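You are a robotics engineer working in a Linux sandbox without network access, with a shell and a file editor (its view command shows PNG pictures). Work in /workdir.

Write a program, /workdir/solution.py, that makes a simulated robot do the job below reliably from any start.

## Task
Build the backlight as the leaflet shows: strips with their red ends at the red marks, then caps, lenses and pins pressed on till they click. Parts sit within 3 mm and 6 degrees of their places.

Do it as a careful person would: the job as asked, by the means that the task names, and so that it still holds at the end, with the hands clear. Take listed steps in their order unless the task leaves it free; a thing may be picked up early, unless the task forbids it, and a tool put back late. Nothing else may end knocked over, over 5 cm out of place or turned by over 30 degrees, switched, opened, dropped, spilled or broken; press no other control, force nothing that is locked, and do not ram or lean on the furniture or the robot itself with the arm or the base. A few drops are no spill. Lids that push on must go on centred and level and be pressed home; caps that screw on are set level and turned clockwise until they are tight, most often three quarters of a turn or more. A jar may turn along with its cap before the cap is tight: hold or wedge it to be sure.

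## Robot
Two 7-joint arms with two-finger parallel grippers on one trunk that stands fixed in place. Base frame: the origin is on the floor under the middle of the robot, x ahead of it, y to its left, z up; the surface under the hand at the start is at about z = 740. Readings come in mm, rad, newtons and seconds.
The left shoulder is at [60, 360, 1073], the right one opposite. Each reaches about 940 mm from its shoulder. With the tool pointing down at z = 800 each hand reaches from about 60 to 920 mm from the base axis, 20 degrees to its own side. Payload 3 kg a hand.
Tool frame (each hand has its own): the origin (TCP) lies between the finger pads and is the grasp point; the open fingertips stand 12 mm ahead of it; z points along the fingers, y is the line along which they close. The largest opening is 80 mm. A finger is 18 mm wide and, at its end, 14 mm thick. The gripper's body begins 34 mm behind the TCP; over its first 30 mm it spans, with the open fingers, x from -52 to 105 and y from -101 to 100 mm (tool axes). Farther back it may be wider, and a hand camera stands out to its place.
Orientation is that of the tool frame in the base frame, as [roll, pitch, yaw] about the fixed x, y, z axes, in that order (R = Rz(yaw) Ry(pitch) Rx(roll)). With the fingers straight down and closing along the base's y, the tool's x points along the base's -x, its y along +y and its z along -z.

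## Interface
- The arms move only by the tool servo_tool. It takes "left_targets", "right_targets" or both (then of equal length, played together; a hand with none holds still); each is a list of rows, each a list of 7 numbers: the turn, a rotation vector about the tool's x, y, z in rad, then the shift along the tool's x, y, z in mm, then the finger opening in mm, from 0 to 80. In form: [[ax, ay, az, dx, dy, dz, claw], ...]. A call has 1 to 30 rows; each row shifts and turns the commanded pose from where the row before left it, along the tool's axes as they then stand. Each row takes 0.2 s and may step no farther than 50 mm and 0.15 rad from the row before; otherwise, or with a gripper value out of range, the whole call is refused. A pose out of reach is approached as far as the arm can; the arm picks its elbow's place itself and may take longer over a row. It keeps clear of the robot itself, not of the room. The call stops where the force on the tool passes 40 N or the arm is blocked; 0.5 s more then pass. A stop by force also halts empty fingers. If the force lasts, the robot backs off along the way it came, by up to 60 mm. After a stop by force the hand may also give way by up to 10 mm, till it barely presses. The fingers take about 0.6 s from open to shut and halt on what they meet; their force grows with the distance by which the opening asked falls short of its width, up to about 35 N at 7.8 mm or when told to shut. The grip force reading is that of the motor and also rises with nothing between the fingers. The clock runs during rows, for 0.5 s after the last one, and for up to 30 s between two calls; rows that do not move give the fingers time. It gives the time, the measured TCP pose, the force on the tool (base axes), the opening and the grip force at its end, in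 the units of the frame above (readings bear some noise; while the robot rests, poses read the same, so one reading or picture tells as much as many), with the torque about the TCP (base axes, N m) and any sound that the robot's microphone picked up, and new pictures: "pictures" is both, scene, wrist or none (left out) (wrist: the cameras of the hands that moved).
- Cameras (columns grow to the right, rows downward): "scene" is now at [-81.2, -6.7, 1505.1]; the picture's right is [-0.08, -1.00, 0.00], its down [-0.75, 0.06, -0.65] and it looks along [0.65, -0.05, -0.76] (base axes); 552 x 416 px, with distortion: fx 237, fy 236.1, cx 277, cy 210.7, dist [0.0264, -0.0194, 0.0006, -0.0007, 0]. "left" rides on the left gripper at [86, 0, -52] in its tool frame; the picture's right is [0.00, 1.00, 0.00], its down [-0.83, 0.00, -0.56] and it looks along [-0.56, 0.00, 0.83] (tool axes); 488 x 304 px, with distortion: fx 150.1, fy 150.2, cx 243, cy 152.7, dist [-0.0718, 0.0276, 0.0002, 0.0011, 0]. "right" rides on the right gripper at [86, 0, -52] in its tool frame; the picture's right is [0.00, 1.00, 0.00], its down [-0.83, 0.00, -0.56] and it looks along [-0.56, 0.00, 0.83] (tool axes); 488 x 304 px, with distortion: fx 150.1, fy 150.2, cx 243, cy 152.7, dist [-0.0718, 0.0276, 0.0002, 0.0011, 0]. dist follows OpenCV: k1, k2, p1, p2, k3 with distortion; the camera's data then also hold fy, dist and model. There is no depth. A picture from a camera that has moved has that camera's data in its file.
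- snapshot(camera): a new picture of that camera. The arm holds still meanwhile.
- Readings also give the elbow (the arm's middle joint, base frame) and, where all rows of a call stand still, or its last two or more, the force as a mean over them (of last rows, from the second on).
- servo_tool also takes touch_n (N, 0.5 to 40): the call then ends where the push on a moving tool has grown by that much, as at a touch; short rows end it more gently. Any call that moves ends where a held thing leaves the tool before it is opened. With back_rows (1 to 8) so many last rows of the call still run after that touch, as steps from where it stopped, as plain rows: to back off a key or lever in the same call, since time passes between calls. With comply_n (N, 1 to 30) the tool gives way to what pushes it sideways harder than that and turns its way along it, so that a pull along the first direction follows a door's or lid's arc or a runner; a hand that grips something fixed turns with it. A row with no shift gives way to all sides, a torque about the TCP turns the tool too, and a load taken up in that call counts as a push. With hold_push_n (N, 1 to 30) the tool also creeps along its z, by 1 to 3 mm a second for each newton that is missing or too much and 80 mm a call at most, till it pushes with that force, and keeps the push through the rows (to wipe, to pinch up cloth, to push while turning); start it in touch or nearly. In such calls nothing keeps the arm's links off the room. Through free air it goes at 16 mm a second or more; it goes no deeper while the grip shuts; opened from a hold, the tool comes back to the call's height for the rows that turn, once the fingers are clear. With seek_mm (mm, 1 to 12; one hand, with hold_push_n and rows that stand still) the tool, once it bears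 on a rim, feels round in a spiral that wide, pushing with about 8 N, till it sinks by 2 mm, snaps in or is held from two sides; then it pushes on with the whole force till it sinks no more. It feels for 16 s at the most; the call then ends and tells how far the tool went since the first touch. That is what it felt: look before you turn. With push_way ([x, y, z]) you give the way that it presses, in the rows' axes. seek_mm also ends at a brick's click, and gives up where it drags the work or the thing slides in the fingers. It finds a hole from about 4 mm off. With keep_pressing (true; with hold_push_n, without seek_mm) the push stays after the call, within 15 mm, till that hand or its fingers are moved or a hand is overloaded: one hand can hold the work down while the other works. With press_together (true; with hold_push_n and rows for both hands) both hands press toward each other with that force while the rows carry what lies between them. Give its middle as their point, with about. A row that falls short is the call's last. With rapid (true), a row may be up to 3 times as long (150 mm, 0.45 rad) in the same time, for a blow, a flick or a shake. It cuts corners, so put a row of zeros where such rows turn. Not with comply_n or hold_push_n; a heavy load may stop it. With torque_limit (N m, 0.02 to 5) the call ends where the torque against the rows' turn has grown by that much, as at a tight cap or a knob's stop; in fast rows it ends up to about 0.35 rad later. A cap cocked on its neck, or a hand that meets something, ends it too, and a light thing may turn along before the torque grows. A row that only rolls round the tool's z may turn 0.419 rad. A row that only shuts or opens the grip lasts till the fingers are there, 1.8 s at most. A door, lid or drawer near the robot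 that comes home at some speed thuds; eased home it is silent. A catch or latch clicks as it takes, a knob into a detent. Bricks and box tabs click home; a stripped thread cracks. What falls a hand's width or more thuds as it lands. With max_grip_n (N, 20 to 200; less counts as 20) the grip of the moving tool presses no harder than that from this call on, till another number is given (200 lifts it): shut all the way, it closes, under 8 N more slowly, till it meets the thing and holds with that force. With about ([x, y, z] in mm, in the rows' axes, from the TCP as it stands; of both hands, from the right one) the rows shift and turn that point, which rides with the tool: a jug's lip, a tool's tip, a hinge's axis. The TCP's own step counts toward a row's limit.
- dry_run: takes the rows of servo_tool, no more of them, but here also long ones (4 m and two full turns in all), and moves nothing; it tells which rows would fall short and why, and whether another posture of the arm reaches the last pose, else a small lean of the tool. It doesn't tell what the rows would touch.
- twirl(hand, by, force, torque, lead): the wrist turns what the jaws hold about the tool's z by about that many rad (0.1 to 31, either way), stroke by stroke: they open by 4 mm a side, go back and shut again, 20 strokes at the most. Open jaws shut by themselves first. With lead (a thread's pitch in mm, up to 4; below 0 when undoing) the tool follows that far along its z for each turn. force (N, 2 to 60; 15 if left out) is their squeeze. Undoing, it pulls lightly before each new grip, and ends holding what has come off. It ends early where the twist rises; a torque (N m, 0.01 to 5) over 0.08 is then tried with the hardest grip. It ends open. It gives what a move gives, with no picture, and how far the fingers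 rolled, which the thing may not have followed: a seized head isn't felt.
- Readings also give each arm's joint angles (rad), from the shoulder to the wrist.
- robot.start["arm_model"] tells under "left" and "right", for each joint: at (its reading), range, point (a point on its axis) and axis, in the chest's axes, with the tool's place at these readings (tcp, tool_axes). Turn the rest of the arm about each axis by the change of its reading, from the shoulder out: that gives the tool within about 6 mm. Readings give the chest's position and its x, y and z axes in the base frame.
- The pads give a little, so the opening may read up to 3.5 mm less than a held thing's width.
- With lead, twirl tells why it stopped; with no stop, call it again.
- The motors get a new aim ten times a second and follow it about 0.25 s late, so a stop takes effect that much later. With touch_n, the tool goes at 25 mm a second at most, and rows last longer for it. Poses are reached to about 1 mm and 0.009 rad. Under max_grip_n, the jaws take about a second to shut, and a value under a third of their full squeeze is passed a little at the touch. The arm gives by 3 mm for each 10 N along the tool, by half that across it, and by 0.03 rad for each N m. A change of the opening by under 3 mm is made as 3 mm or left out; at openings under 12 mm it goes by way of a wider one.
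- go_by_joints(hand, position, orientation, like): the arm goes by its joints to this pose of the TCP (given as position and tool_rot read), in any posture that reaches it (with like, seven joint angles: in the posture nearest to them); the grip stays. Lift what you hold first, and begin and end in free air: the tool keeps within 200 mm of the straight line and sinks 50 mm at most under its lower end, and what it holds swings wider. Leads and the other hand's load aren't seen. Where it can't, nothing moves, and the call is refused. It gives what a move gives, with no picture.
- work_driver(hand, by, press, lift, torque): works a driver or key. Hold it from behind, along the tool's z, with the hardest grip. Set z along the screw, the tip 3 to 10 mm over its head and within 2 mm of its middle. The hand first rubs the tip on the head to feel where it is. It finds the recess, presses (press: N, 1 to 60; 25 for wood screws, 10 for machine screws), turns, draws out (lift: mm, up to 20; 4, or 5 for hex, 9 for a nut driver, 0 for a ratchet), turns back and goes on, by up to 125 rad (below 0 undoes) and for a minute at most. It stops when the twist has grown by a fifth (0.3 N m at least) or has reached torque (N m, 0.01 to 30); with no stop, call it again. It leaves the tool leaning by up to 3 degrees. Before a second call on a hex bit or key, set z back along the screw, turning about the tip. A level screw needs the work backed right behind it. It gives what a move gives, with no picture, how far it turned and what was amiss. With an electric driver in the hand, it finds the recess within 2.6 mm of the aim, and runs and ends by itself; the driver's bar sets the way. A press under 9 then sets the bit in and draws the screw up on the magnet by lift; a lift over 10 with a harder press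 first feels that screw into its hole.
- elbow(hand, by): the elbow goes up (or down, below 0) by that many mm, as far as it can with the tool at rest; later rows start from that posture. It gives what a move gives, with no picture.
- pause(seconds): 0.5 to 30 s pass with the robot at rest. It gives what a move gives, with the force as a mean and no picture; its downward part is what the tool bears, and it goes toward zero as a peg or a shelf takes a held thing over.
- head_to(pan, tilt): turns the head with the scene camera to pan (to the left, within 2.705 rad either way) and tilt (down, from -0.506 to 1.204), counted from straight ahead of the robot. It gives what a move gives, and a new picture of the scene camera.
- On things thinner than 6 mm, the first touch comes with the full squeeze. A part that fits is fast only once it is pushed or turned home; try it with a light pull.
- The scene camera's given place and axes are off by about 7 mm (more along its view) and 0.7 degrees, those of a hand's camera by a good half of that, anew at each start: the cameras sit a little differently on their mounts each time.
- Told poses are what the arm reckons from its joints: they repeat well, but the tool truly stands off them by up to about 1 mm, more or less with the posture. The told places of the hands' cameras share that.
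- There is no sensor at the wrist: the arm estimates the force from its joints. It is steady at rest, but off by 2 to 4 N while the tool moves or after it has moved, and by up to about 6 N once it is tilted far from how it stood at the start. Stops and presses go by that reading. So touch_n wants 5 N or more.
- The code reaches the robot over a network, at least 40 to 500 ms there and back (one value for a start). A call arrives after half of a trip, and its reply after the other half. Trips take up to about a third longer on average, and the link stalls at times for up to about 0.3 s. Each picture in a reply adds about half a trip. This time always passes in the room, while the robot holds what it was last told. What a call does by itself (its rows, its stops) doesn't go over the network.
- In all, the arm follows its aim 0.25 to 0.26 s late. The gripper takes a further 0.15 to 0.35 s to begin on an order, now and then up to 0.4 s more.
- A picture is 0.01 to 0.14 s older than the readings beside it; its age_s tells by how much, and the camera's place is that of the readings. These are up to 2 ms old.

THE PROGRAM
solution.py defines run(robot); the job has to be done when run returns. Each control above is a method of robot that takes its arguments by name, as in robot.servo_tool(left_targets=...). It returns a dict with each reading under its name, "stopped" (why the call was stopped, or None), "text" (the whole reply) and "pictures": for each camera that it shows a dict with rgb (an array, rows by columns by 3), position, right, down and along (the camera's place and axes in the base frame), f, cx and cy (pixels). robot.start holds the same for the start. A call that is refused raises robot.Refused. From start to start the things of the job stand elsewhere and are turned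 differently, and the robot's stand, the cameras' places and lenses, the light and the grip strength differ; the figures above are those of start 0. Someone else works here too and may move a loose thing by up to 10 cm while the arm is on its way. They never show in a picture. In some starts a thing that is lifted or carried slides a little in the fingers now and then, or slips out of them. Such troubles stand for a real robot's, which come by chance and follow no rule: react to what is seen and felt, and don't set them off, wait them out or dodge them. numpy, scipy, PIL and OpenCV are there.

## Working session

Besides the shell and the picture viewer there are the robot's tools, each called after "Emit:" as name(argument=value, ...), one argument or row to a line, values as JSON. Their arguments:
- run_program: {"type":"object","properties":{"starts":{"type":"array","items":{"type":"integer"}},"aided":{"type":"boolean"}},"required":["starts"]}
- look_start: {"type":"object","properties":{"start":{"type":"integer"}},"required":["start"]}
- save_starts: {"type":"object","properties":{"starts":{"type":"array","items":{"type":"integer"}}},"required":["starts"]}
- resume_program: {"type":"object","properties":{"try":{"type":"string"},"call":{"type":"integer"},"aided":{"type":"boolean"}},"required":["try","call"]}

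Start 0 reads:
clock: 0.0
left_position: [584.3, 255.5, 1040.9]
left_tool_rot: [3.14, 0.002, 3.14]
left_contact_force: [0.0, 0.0, 0.0]
left_moment: [0.0, 0.0, 0.0]
left_opening: 80.0
left_grasp_force: 0.0
left_joint angles: [0.134, -0.007, 0.063, 2.159, -0.002, 0.99, 0.197]
left_elbow: [139.1, 344.0, 1389.9]
right_position: [563.7, -222.1, 1005.6]
right_tool_rot: [3.14, 0.0, 3.14]
right_contact_force: [0.0, 0.0, 0.0]
right_moment: [0.0, 0.0, 0.0]
right_opening: 80.0
right_grasp_force: 0.1
right_joint angles: [0.161, 0.002, 0.106, 2.246, 0.002, 0.892, 0.267]
right_elbow: [140.1, -338.0, 1388.9]
chest position: [-0.1, -0.0, 1073.1]
chest axes: [[1.0, 0.0, 0.0], [0.0, 1.0, 0.0], [0.0, 0.0, 1.0]]
head pan, tilt: [-0.08, 0.859]
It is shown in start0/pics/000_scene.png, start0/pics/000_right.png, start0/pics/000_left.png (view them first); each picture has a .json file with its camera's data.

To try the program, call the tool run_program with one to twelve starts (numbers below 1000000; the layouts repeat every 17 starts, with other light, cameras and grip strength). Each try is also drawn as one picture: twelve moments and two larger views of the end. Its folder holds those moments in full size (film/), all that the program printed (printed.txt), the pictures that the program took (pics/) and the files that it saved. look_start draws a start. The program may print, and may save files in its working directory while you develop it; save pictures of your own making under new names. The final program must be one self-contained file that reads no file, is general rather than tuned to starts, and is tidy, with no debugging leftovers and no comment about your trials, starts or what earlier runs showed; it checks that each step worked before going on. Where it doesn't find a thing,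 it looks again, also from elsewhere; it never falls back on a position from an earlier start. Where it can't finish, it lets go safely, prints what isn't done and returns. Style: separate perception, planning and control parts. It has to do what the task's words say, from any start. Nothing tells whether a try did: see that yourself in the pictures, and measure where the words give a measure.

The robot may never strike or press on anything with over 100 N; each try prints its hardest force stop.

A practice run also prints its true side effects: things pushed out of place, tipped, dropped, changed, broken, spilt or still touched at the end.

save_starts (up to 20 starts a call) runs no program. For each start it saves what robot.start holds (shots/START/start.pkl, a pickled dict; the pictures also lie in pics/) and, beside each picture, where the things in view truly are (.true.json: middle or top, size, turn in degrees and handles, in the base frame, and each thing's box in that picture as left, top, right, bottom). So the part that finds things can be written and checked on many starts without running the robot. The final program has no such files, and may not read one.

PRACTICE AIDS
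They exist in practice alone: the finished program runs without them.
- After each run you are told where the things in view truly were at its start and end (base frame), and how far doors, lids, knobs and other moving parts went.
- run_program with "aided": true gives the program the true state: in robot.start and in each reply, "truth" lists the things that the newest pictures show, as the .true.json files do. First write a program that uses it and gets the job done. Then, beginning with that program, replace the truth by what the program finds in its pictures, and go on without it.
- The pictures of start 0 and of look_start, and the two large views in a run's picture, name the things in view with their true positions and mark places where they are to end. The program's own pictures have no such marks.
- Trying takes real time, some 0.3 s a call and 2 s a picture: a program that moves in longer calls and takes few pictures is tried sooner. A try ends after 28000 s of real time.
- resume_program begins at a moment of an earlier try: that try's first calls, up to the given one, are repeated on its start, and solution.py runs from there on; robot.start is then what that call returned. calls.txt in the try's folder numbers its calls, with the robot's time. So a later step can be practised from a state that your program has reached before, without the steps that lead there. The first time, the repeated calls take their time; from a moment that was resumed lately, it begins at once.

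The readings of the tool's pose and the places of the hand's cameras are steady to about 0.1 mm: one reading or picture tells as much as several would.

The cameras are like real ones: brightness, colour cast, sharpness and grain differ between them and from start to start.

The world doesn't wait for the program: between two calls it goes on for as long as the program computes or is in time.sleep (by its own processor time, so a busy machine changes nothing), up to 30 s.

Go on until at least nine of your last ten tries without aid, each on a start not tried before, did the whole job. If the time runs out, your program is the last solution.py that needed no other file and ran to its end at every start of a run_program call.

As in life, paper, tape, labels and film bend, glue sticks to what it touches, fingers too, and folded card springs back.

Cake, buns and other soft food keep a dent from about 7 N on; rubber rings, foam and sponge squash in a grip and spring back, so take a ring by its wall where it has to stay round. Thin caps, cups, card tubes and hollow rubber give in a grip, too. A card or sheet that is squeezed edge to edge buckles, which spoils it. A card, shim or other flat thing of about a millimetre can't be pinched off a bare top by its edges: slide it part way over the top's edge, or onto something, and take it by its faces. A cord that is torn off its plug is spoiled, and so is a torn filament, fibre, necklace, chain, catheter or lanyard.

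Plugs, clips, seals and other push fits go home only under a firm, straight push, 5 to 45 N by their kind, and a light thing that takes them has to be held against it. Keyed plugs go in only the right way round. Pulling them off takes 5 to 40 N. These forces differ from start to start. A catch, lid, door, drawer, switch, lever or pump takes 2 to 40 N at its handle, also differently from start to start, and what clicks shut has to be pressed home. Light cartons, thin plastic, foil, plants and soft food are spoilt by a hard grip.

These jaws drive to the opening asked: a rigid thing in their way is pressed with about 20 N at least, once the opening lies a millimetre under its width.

```bash
cd /workdir; ls -laR . | head -50; cat start0/pics/*.json; nproc; free -g; python3 -c "import cv2, scipy, numpy; print(cv2.__version__, scipy.__version__, numpy.__version__)"
```

```text
.:
total 16
drwxr-xr-x  4 agent agent 4096 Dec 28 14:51 .
drwxr-xr-x 22 root  root  4096 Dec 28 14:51 ..
drwxr-xr-x  2 agent agent 4096 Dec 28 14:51 pics
drwxr-xr-x  3 agent agent 4096 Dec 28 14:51 start0

./pics:
total 8
drwxr-xr-x 2 agent agent 4096 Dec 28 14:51 .
drwxr-xr-x 4 agent agent 4096 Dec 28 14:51 ..

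./start0:
total 12
drwxr-xr-x 3 agent agent 4096 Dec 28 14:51 .
drwxr-xr-x 4 agent agent 4096 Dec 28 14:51 ..
drwxr-xr-x 2 agent agent 4096 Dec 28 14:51 pics

./start0/pics:
total 800
drwxr-xr-x 2 agent agent   4096 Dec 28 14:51 .
drwxr-xr-x 3 agent agent   4096 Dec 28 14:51 ..
-rw-r--r-- 1 agent agent    269 Jan  1  1970 000_left.json
-rw-r--r-- 1 agent agent 218362 Jan  1  1970 000_left.png
-rw-r--r-- 1 agent agent    272 Jan  1  1970 000_right.json
-rw-r--r-- 1 agent agent 209314 Jan  1  1970 000_right.png
-rw-r--r-- 1 agent agent    273 Jan  1  1970 000_scene.json
-rw-r--r-- 1 agent agent 363317 Jan  1  1970 000_scene.png
{"position": [498.1, 256.4, 1092.9], "right": [0.0036, 1.0, 0.0032], "down": [0.8264, -0.0048, 0.563], "along": [0.563, 0.0005, -0.8264], "f": 150.1, "cx": 243.0, "cy": 152.7, "fy": 150.2, "dist": [-0.0718, 0.0276, 0.0002, 0.0011, 0], "model": "radial", "age_s": 0.067}{"position": [477.2, -222.2, 1057.2], "right": [0.0026, 1.0, 0.0018], "down": [0.8269, -0.0031, 0.5625], "along": [0.5625, 0.0001, -0.8269], "f": 150.1, "cx": 243.0, "cy": 152.7, "fy": 150.2, "dist": [-0.0718, 0.0276, 0.0002, 0.0011, 0], "model": "radial", "age_s": 0.073}{"position": [-81.2, -6.7, 1505.1], "right": [-0.0811, -0.9967, 0.0], "down": [-0.7543, 0.0614, -0.6537], "along": [0.6515, -0.053, -0.7568], "f": 237.0, "cx": 277.0, "cy": 210.7, "fy": 236.1, "dist": [0.0264, -0.0194, 0.0006, -0.0007, 0], "model": "radial", "age_s": 0.08}2
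               total        used        free      shared  buff/cache   available
Mem:               3           0           3           0           0           3
Swap:              0           0           0
4.12.0 1.16.1 2.3.5
```

View /workdir/start0/pics/000_scene.png

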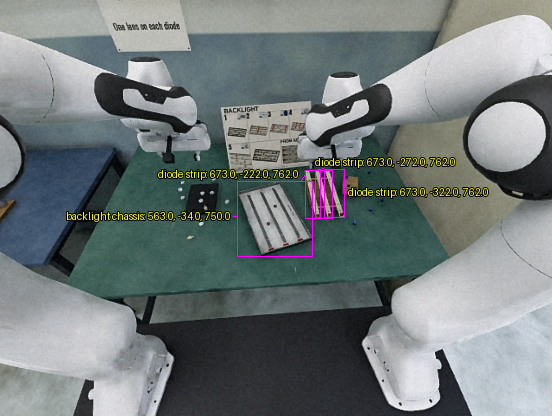

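View /workdir/start0/pics/000_right.png

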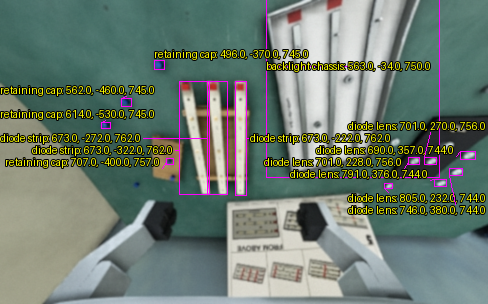

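View /workdir/start0/pics/000_left.png

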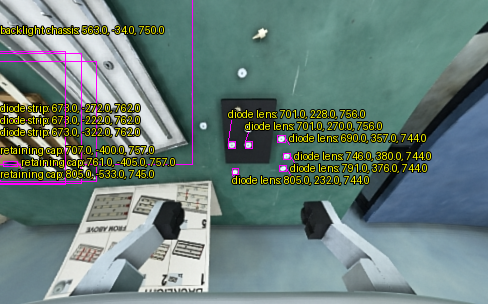

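Emit:
save_starts(
  starts=[0,1,2,3,4,5,6,7,8,9,10,11,12,13,14,15,16],
)

```text
shots/0: start.pkl, pics/000_scene.true.json, pics/000_right.true.json, pics/000_left.true.json
shots/1: start.pkl, pics/000_scene.true.json, pics/000_right.true.json, pics/000_left.true.json
shots/2: start.pkl, pics/000_scene.true.json, pics/000_right.true.json, pics/000_left.true.json
shots/3: start.pkl, pics/000_scene.true.json, pics/000_right.true.json, pics/000_left.true.json
shots/4: start.pkl, pics/000_scene.true.json, pics/000_right.true.json, pics/000_left.true.json
shots/5: start.pkl, pics/000_scene.true.json, pics/000_right.true.json, pics/000_left.true.json
shots/6: start.pkl, pics/000_scene.true.json, pics/000_right.true.json, pics/000_left.true.json
shots/7: start.pkl, pics/000_scene.true.json, pics/000_right.true.json, pics/000_left.true.json
shots/8: start.pkl, pics/000_scene.true.json, pics/000_right.true.json, pics/000_left.true.json
shots/9: start.pkl, pics/000_scene.true.json, pics/000_right.true.json, pics/000_left.true.json
shots/10: start.pkl, pics/000_scene.true.json, pics/000_right.true.json, pics/000_left.true.json
shots/11: start.pkl, pics/000_scene.true.json, pics/000_right.true.json, pics/000_left.true.json
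shots/12: start.pkl, pics/000_scene.true.json, pics/000_right.true.json, pics/000_left.true.json
shots/13: start.pkl, pics/000_scene.true.json, pics/000_right.true.json, pics/000_left.true.json
shots/14: start.pkl, pics/000_scene.true.json, pics/000_right.true.json, pics/000_left.true.json
shots/15: start.pkl, pics/000_scene.true.json, pics/000_right.true.json, pics/000_left.true.json
shots/16: start.pkl, pics/000_scene.true.json, pics/000_right.true.json, pics/000_left.true.json
```

```bash
cd /workdir; ls -R shots/0; cat shots/0/pics/000_scene.true.json; echo; cat shots/0/pics/000_right.true.json; echo; cat shots/0/pics/000_left.true.json; python3 -c "
import pickle
d=pickle.load(open('shots/0/start.pkl','rb'))
for k,v in d.items():
    if k=='pictures':
        for c,p in v.items(): print(c,{a:(b if a!='rgb' else b.shape) for a,b in p.items()})
    else: print(k,':',v)
"
```

```text
shots/0:
pics
start.pkl

shots/0/pics:
000_left.json
000_left.png
000_left.true.json
000_right.json
000_right.png
000_right.true.json
000_scene.json
000_scene.png
000_scene.true.json
{"time_s": 0.0, "things": [{"name": "backlight chassis", "centre": [563.0, -34.0, 750.0], "size": [344.0, 208.0, 21.0], "yaw": 17.0, "tilt": 0, "foot_top_z": [740.0, 761.0], "box": [237, 181, 312, 256]}, {"name": "diode strip", "centre": [673.0, -222.0, 762.0], "size": [300.0, 20.0, 9.0], "yaw": 0.0, "tilt": 0, "foot_top_z": [758.0, 767.0], "box": [305, 170, 320, 218]}, {"name": "diode strip", "centre": [673.0, -272.0, 762.0], "size": [300.0, 20.0, 9.0], "yaw": 0.0, "tilt": 0, "foot_top_z": [758.0, 767.0], "box": [315, 170, 332, 218]}, {"name": "diode strip", "centre": [673.0, -322.0, 762.0], "size": [300.0, 20.0, 9.0], "yaw": 0.0, "tilt": 0, "foot_top_z": [758.0, 767.0], "box": [324, 169, 344, 217]}, {"name":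 "retaining cap", "centre": [761.0, -405.0, 757.0], "size": [12.0, 12.0, 11.0], "yaw": -107.0, "tilt": 0, "foot_top_z": [752.0, 763.0]}, {"name": "retaining cap", "centre": [805.0, -533.0, 745.0], "size": [12.0, 12.0, 11.0], "yaw": -76.0, "tilt": 0, "foot_top_z": [740.0, 751.0]}, {"name": "retaining cap", "centre": [707.0, -400.0, 757.0], "size": [12.0, 12.0, 11.0], "yaw": -1.0, "tilt": 0, "foot_top_z": [752.0, 763.0]}, {"name": "retaining cap", "centre": [614.0, -530.0, 745.0], "size": [12.0, 12.0, 11.0], "yaw": -27.0, "tilt": 0, "foot_top_z": [740.0, 751.0]}, {"name": "retaining cap", "centre": [496.0, -370.0, 745.0], "size": [12.0, 12.0, 11.0], "yaw": 28.0, "tilt": 0, "foot_top_z": [740.0, 751.0]}, {"name": "retaining cap", "centre": [562.0, -460.0, 745.0], "size": [12.0, 12.0, 11.0], "yaw": -83.0, "tilt": 0, "foot_top_z": [740.0, 751.0]}, {"name": "diode lens", "centre": [690.0, 357.0, 744.0], "size": [18.0, 18.0, 8.0], "yaw": -50.0, "tilt": 0, "foot_top_z": [740.0, 748.0]}, {"name": "diode lens", "centre": [791.0, 376.0, 744.0], "size": [18.0, 18.0, 8.0], "yaw": -75.0, "tilt": 0, "foot_top_z": [740.0, 748.0]}, {"name": "diode lens", "centre": [805.0, 232.0, 744.0], "size": [18.0, 18.0, 8.0], "yaw": 5.0, "tilt": 0, "foot_top_z": [740.0, 748.0]}, {"name": "diode lens", "centre": [746.0, 380.0, 744.0], "size": [18.0, 18.0, 8.0], "yaw": 30.0, "tilt": 0, "foot_top_z": [740.0, 748.0]}, {"name": "diode lens", "centre": [701.0, 270.0, 756.0], "size": [18.0, 18.0, 8.0], "yaw": -90.0, "tilt": 0, "foot_top_z": [752.0, 760.0]}, {"name": "diode lens", "centre": [701.0, 228.0, 756.0], "size": [18.0, 18.0, 8.0], "yaw": -90.0, "tilt": 0, "foot_top_z": [752.0, 760.0]}]}
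{"time_s": 0.0, "things": [{"name": "backlight chassis", "centre": [563.0, -34.0, 750.0], "size": [344.0, 208.0, 21.0], "yaw": 17.0, "tilt": 0, "foot_top_z": [740.0, 761.0], "box": [266, -44, 439, 177]}, {"name": "diode strip", "centre": [673.0, -222.0, 762.0], "size": [300.0, 20.0, 9.0], "yaw": 0.0, "tilt": 0, "foot_top_z": [758.0, 767.0], "box": [235, 81, 246, 195]}, {"name": "diode strip", "centre": [673.0, -272.0, 762.0], "size": [300.0, 20.0, 9.0], "yaw": 0.0, "tilt": 0, "foot_top_z": [758.0, 767.0], "box": [207, 81, 227, 194]}, {"name": "diode strip", "centre": [673.0, -322.0, 762.0], "size": [300.0, 20.0, 9.0], "yaw": 0.0, "tilt": 0, "foot_top_z": [758.0, 767.0], "box": [179, 81, 209, 194]}, {"name": "retaining cap", "centre": [761.0, -405.0, 757.0], "size": [12.0, 12.0, 11.0], "yaw": -107.0, "tilt": 0, "foot_top_z": [752.0, 763.0]}, {"name": "retaining cap", "centre": [805.0, -533.0, 745.0], "size": [12.0, 12.0, 11.0], "yaw": -76.0, "tilt": 0, "foot_top_z": [740.0, 751.0]}, {"name": "retaining cap", "centre": [707.0, -400.0, 757.0], "size": [12.0, 12.0, 11.0], "yaw": -1.0, "tilt": 0, "foot_top_z": [752.0, 763.0], "box": [166, 158, 173, 164]}, {"name": "retaining cap", "centre": [614.0, -530.0, 745.0], "size": [12.0, 12.0, 11.0], "yaw": -27.0, "tilt": 0, "foot_top_z": [740.0, 751.0], "box": [101, 122, 110, 128]}, {"name": "retaining cap", "centre": [496.0, -370.0, 745.0], "size": [12.0, 12.0, 11.0], "yaw": 28.0, "tilt": 0, "foot_top_z": [740.0, 751.0], "box": [154, 60, 164, 69]}, {"name": "retaining cap", "centre": [562.0, -460.0, 745.0], "size": [12.0, 12.0, 11.0], "yaw": -83.0, "tilt": 0, "foot_top_z": [740.0, 751.0], "box": [121, 98, 131, 106]}, {"name": "diode lens", "centre": [690.0, 357.0, 744.0], "size": [18.0, 18.0, 8.0], "yaw": -50.0, "tilt": 0, "foot_top_z":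 [740.0, 748.0], "box": [460, 151, 475, 159]}, {"name": "diode lens", "centre": [791.0, 376.0, 744.0], "size": [18.0, 18.0, 8.0], "yaw": -75.0, "tilt": 0, "foot_top_z": [740.0, 748.0], "box": [434, 179, 446, 186]}, {"name": "diode lens", "centre": [805.0, 232.0, 744.0], "size": [18.0, 18.0, 8.0], "yaw": 5.0, "tilt": 0, "foot_top_z": [740.0, 748.0], "box": [384, 183, 392, 188]}, {"name": "diode lens", "centre": [746.0, 380.0, 744.0], "size": [18.0, 18.0, 8.0], "yaw": 30.0, "tilt": 0, "foot_top_z": [740.0, 748.0], "box": [449, 168, 462, 175]}, {"name": "diode lens", "centre": [701.0, 270.0, 756.0], "size": [18.0, 18.0, 8.0], "yaw": -90.0, "tilt": 0, "foot_top_z": [752.0, 760.0], "box": [424, 157, 436, 164]}, {"name": "diode lens", "centre": [701.0, 228.0, 756.0], "size": [18.0, 18.0, 8.0], "yaw": -90.0, "tilt": 0, "foot_top_z": [752.0, 760.0], "box": [408, 157, 419, 164]}]}
{"time_s": 0.0, "things": [{"name": "backlight chassis", "centre": [563.0, -34.0, 750.0], "size": [344.0, 208.0, 21.0], "yaw": 17.0, "tilt": 0, "foot_top_z": [740.0, 761.0], "box": [-143, -104, 192, 164]}, {"name": "diode strip", "centre": [673.0, -222.0, 762.0], "size": [300.0, 20.0, 9.0], "yaw": 0.0, "tilt": 0, "foot_top_z": [758.0, 767.0], "box": [-33, 61, 96, 181]}, {"name": "diode strip", "centre": [673.0, -272.0, 762.0], "size": [300.0, 20.0, 9.0], "yaw": 0.0, "tilt": 0, "foot_top_z": [758.0, 767.0], "box": [-87, 53, 81, 183]}, {"name": "diode strip", "centre": [673.0, -322.0, 762.0], "size": [300.0, 20.0, 9.0], "yaw": 0.0, "tilt": 0, "foot_top_z": [758.0, 767.0], "box": [-112, 51, 65, 184]}, {"name": "retaining cap", "centre": [761.0, -405.0, 757.0], "size": [12.0, 12.0, 11.0], "yaw": -107.0, "tilt": 0, "foot_top_z": [752.0, 763.0], "box": [3, 161, 17, 166]}, {"name": "retaining cap", "centre": [805.0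, -533.0, 745.0], "size": [12.0, 12.0, 11.0], "yaw": -76.0, "tilt": 0, "foot_top_z": [740.0, 751.0], "box": [-34, 171, -17, 176]}, {"name": "retaining cap", "centre": [707.0, -400.0, 757.0], "size": [12.0, 12.0, 11.0], "yaw": -1.0, "tilt": 0, "foot_top_z": [752.0, 763.0], "box": [-23, 145, -5, 151]}, {"name": "retaining cap", "centre": [614.0, -530.0, 745.0], "size": [12.0, 12.0, 11.0], "yaw": -27.0, "tilt": 0, "foot_top_z": [740.0, 751.0]}, {"name": "retaining cap", "centre": [496.0, -370.0, 745.0], "size": [12.0, 12.0, 11.0], "yaw": 28.0, "tilt": 0, "foot_top_z": [740.0, 751.0]}, {"name": "retaining cap", "centre": [562.0, -460.0, 745.0], "size": [12.0, 12.0, 11.0], "yaw": -83.0, "tilt": 0, "foot_top_z": [740.0, 751.0]}, {"name": "diode lens", "centre": [690.0, 357.0, 744.0], "size": [18.0, 18.0, 8.0], "yaw": -50.0, "tilt": 0, "foot_top_z": [740.0, 748.0], "box": [277, 135, 285, 142]}, {"name": "diode lens", "centre": [791.0, 376.0, 744.0], "size": [18.0, 18.0, 8.0], "yaw": -75.0, "tilt": 0, "foot_top_z": [740.0, 748.0], "box": [279, 165, 286, 171]}, {"name": "diode lens", "centre": [805.0, 232.0, 744.0], "size": [18.0, 18.0, 8.0], "yaw": 5.0, "tilt": 0, "foot_top_z": [740.0, 748.0], "box": [232, 168, 238, 174]}, {"name": "diode lens", "centre": [746.0, 380.0, 744.0], "size": [18.0, 18.0, 8.0], "yaw": 30.0, "tilt": 0, "foot_top_z": [740.0, 748.0], "box": [283, 153, 290, 159]}, {"name": "diode lens", "centre": [701.0, 270.0, 756.0], "size": [18.0, 18.0, 8.0], "yaw": -90.0, "tilt": 0, "foot_top_z": [752.0, 760.0], "box": [245, 141, 252, 148]}, {"name": "diode lens", "centre": [701.0, 228.0, 756.0], "size": [18.0, 18.0, 8.0], "yaw": -90.0, "tilt": 0, "foot_top_z": [752.0, 760.0], "box": [228, 141, 235, 148]}]}stopped : None
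text : clock: 0.0
left_position: [584.3, 255.5, 1040.9]
left_tool_rot: [3.14, 0.002, 3.14]
left_contact_force: [0.0, 0.0, 0.0]
left_moment: [0.0, 0.0, 0.0]
left_opening: 80.0
left_grasp_force: 0.0
left_joint angles: [0.134, -0.007, 0.063, 2.159, -0.002, 0.99, 0.197]
left_elbow: [139.1, 344.0, 1389.9]
right_position: [563.7, -222.1, 1005.6]
right_tool_rot: [3.14, 0.0, 3.14]
right_contact_force: [0.0, 0.0, 0.0]
right_moment: [0.0, 0.0, 0.0]
right_opening: 80.0
right_grasp_force: 0.1
right_joint angles: [0.161, 0.002, 0.106, 2.246, 0.002, 0.892, 0.267]
right_elbow: [140.1, -338.0, 1388.9]
chest position: [-0.1, -0.0, 1073.1]
chest axes: [[1.0, 0.0, 0.0], [0.0, 1.0, 0.0], [0.0, 0.0, 1.0]]
head pan, tilt: [-0.08, 0.859]
clock : 0.0
left_position : [584.3, 255.5, 1040.9]
left_tool_rot : [3.14, 0.002, 3.14]
left_contact_force : [0.0, 0.0, 0.0]
left_moment : [0.0, 0.0, 0.0]
left_opening : 80.0
left_grasp_force : 0.0
left_joint angles : [0.134, -0.007, 0.063, 2.159, -0.002, 0.99, 0.197]
left_elbow : [139.1, 344.0, 1389.9]
right_position : [563.7, -222.1, 1005.6]
right_tool_rot : [3.14, 0.0, 3.14]
right_contact_force : [0.0, 0.0, 0.0]
right_moment : [0.0, 0.0, 0.0]
right_opening : 80.0
right_grasp_force : 0.1
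right_joint angles : [0.161, 0.002, 0.106, 2.246, 0.002, 0.892, 0.267]
right_elbow : [140.1, -338.0, 1388.9]
chest position : [-0.1, -0.0, 1073.1]
chest axes : [[1.0, 0.0, 0.0], [0.0, 1.0, 0.0], [0.0, 0.0, 1.0]]
head pan, tilt : [-0.08, 0.859]
scene {'position': array([ -81.2,   -6.7, 1505.1]), 'right': array([-0.0811, -0.9967,  0.    ]), 'down': array([-0.7543,  0.0614, -0.6537]), 'along': array([ 0.6515, -0.053 , -0.7568]), 'f': 237.0, 'cx': 277.0, 'cy': 210.7, 'fy': 236.1, 'dist': array([ 0.0264, -0.0194,  0.0006, -0.0007,  0.    ]), 'model': 'radial', 'age_s': 0.08, 'rgb': (416, 552, 3)}
right {'position': array([ 477.2, -222.2, 1057.2]), 'right': array([0.0026, 1.    , 0.0018]), 'down': array([ 0.8269, -0.0031,  0.5625]), 'along': array([ 5.625e-01,  1.000e-04, -8.269e-01]), 'f': 150.1, 'cx': 243.0, 'cy': 152.7, 'fy': 150.2, 'dist': array([-0.0718,  0.0276,  0.0002,  0.0011,  0.    ]), 'model': 'radial', 'age_s': 0.073, 'rgb': (304, 488, 3)}
left {'position': array([ 498.1,  256.4, 1092.9]), 'right': array([0.0036, 1.    , 0.0032]), 'down': array([ 0.8264, -0.0048,  0.563 ]), 'along': array([ 5.630e-01,  5.000e-04, -8.264e-01]), 'f': 150.1, 'cx': 243.0, 'cy': 152.7, 'fy': 150.2, 'dist': array([-0.0718,  0.0276,  0.0002,  0.0011,  0.    ]), 'model': 'radial', 'age_s': 0.067, 'rgb': (304, 488, 3)}
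arm_model : {'left': {'at': [0.13491, -0.00733, 0.06213, 2.15897, -0.00244, 0.9889, 0.19652], 'range': [[-2.86234, 2.86234], [-1.72788, 1.72788], [-2.86234, 2.86234], [0.10472, 3.03687], [-2.86234, 2.86234], [-0.57596, 3.12414], [-3.64774, 2.07694]], 'point': [[60.0, 360.0, 0.0], [60.0, 360.0, 0.0], [57.7, 360.3, 316.0], [138.6, 344.2, 316.6], [497.8, 272.5, 174.8], [497.8, 272.5, 174.8], [584.3, 255.4, 67.9]], 'axis': [[0.0, 0.0, -1.0], [0.1345, 0.9909, 0.0], [0.0072, -0.001, -1.0], [0.1958, 0.9806, 0.0004], [-0.8199, 0.1634, 0.5488], [0.1971, 0.9804, 0.0025], [-0.0015, -0.0023, 1.0]], 'slides': [False, False, False, False, False, False, False], 'tcp': [584.4, 255.6, -32.1], 'tool_axes': [[-1.0, 0.0018, -0.0015], [0.0018, 1.0, 0.0023], [0.0015, 0.0023, -1.0]]}, 'right': {'at': [0.16022, 0.00192, 0.10681, 2.24606, 0.00087, 0.89239, 0.26756], 'range': [[-2.86234, 2.86234], [-1.72788, 1.72788], [-2.86234, 2.86234], [0.10472, 3.03687], [-2.86234, 2.86234], [-0.57596, 3.12414], [-3.64774, 2.07694]], 'point': [[60.0, -360.0, 0.0], [60.0, -360.0, 0.0], [60.6, -359.9, 316.0], [140.2, -338.1, 315.8], [478.7, -245.5, 139.5], [478.7, -245.5, 139.5], [563.6, -222.2, 32.6]], 'axis': [[0.0, 0.0, 1.0], [-0.1595, 0.9872, 0.0], [0.0019, 0.0003, 1.0], [-0.2639, 0.9646, 0.0002], [0.7516, 0.2058, -0.6267], [-0.2634, 0.9647, 0.0009], [0.0008, 0.0011, -1.0]], 'slides': [False, False, False, False, False, False, False], 'tcp': [563.7, -222.1, -67.4], 'tool_axes': [[-1.0, 0.001, -0.0008], [0.001, 1.0, 0.0011], [0.0008, 0.0011, -1.0]]}}
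```

```bash
cd /workdir; mkdir -p v; python3 -c "
import cv2, numpy as np
for s in (0,):
  for c in ('scene','left','right'):
    im=cv2.imread(f'shots/{s}/pics/000_{c}.png')
    if c=='scene': im=im[80:300,130:420]; k=5
    else: k=3
    cv2.imwrite(f'v/{c}.png',cv2.resize(im,None,fx=k,fy=k,interpolation=cv2.INTER_CUBIC))
ims=[cv2.resize(cv2.imread(f'shots/{s}/pics/000_scene.png')[70:330,90:460],None,fx=1.4,fy=1.4,interpolation=cv2.INTER_CUBIC) for s in range(17)]
ims.append(ims[0]*0)
cv2.imwrite('v/all1.png',np.vstack([np.hstack(ims[i:i+3]) for i in (0,3,6)]))
cv2.imwrite('v/all2.png',np.vstack([np.hstack(ims[i:i+3]) for i in (9,12,15)]))
"
```

```text
(no output)
```

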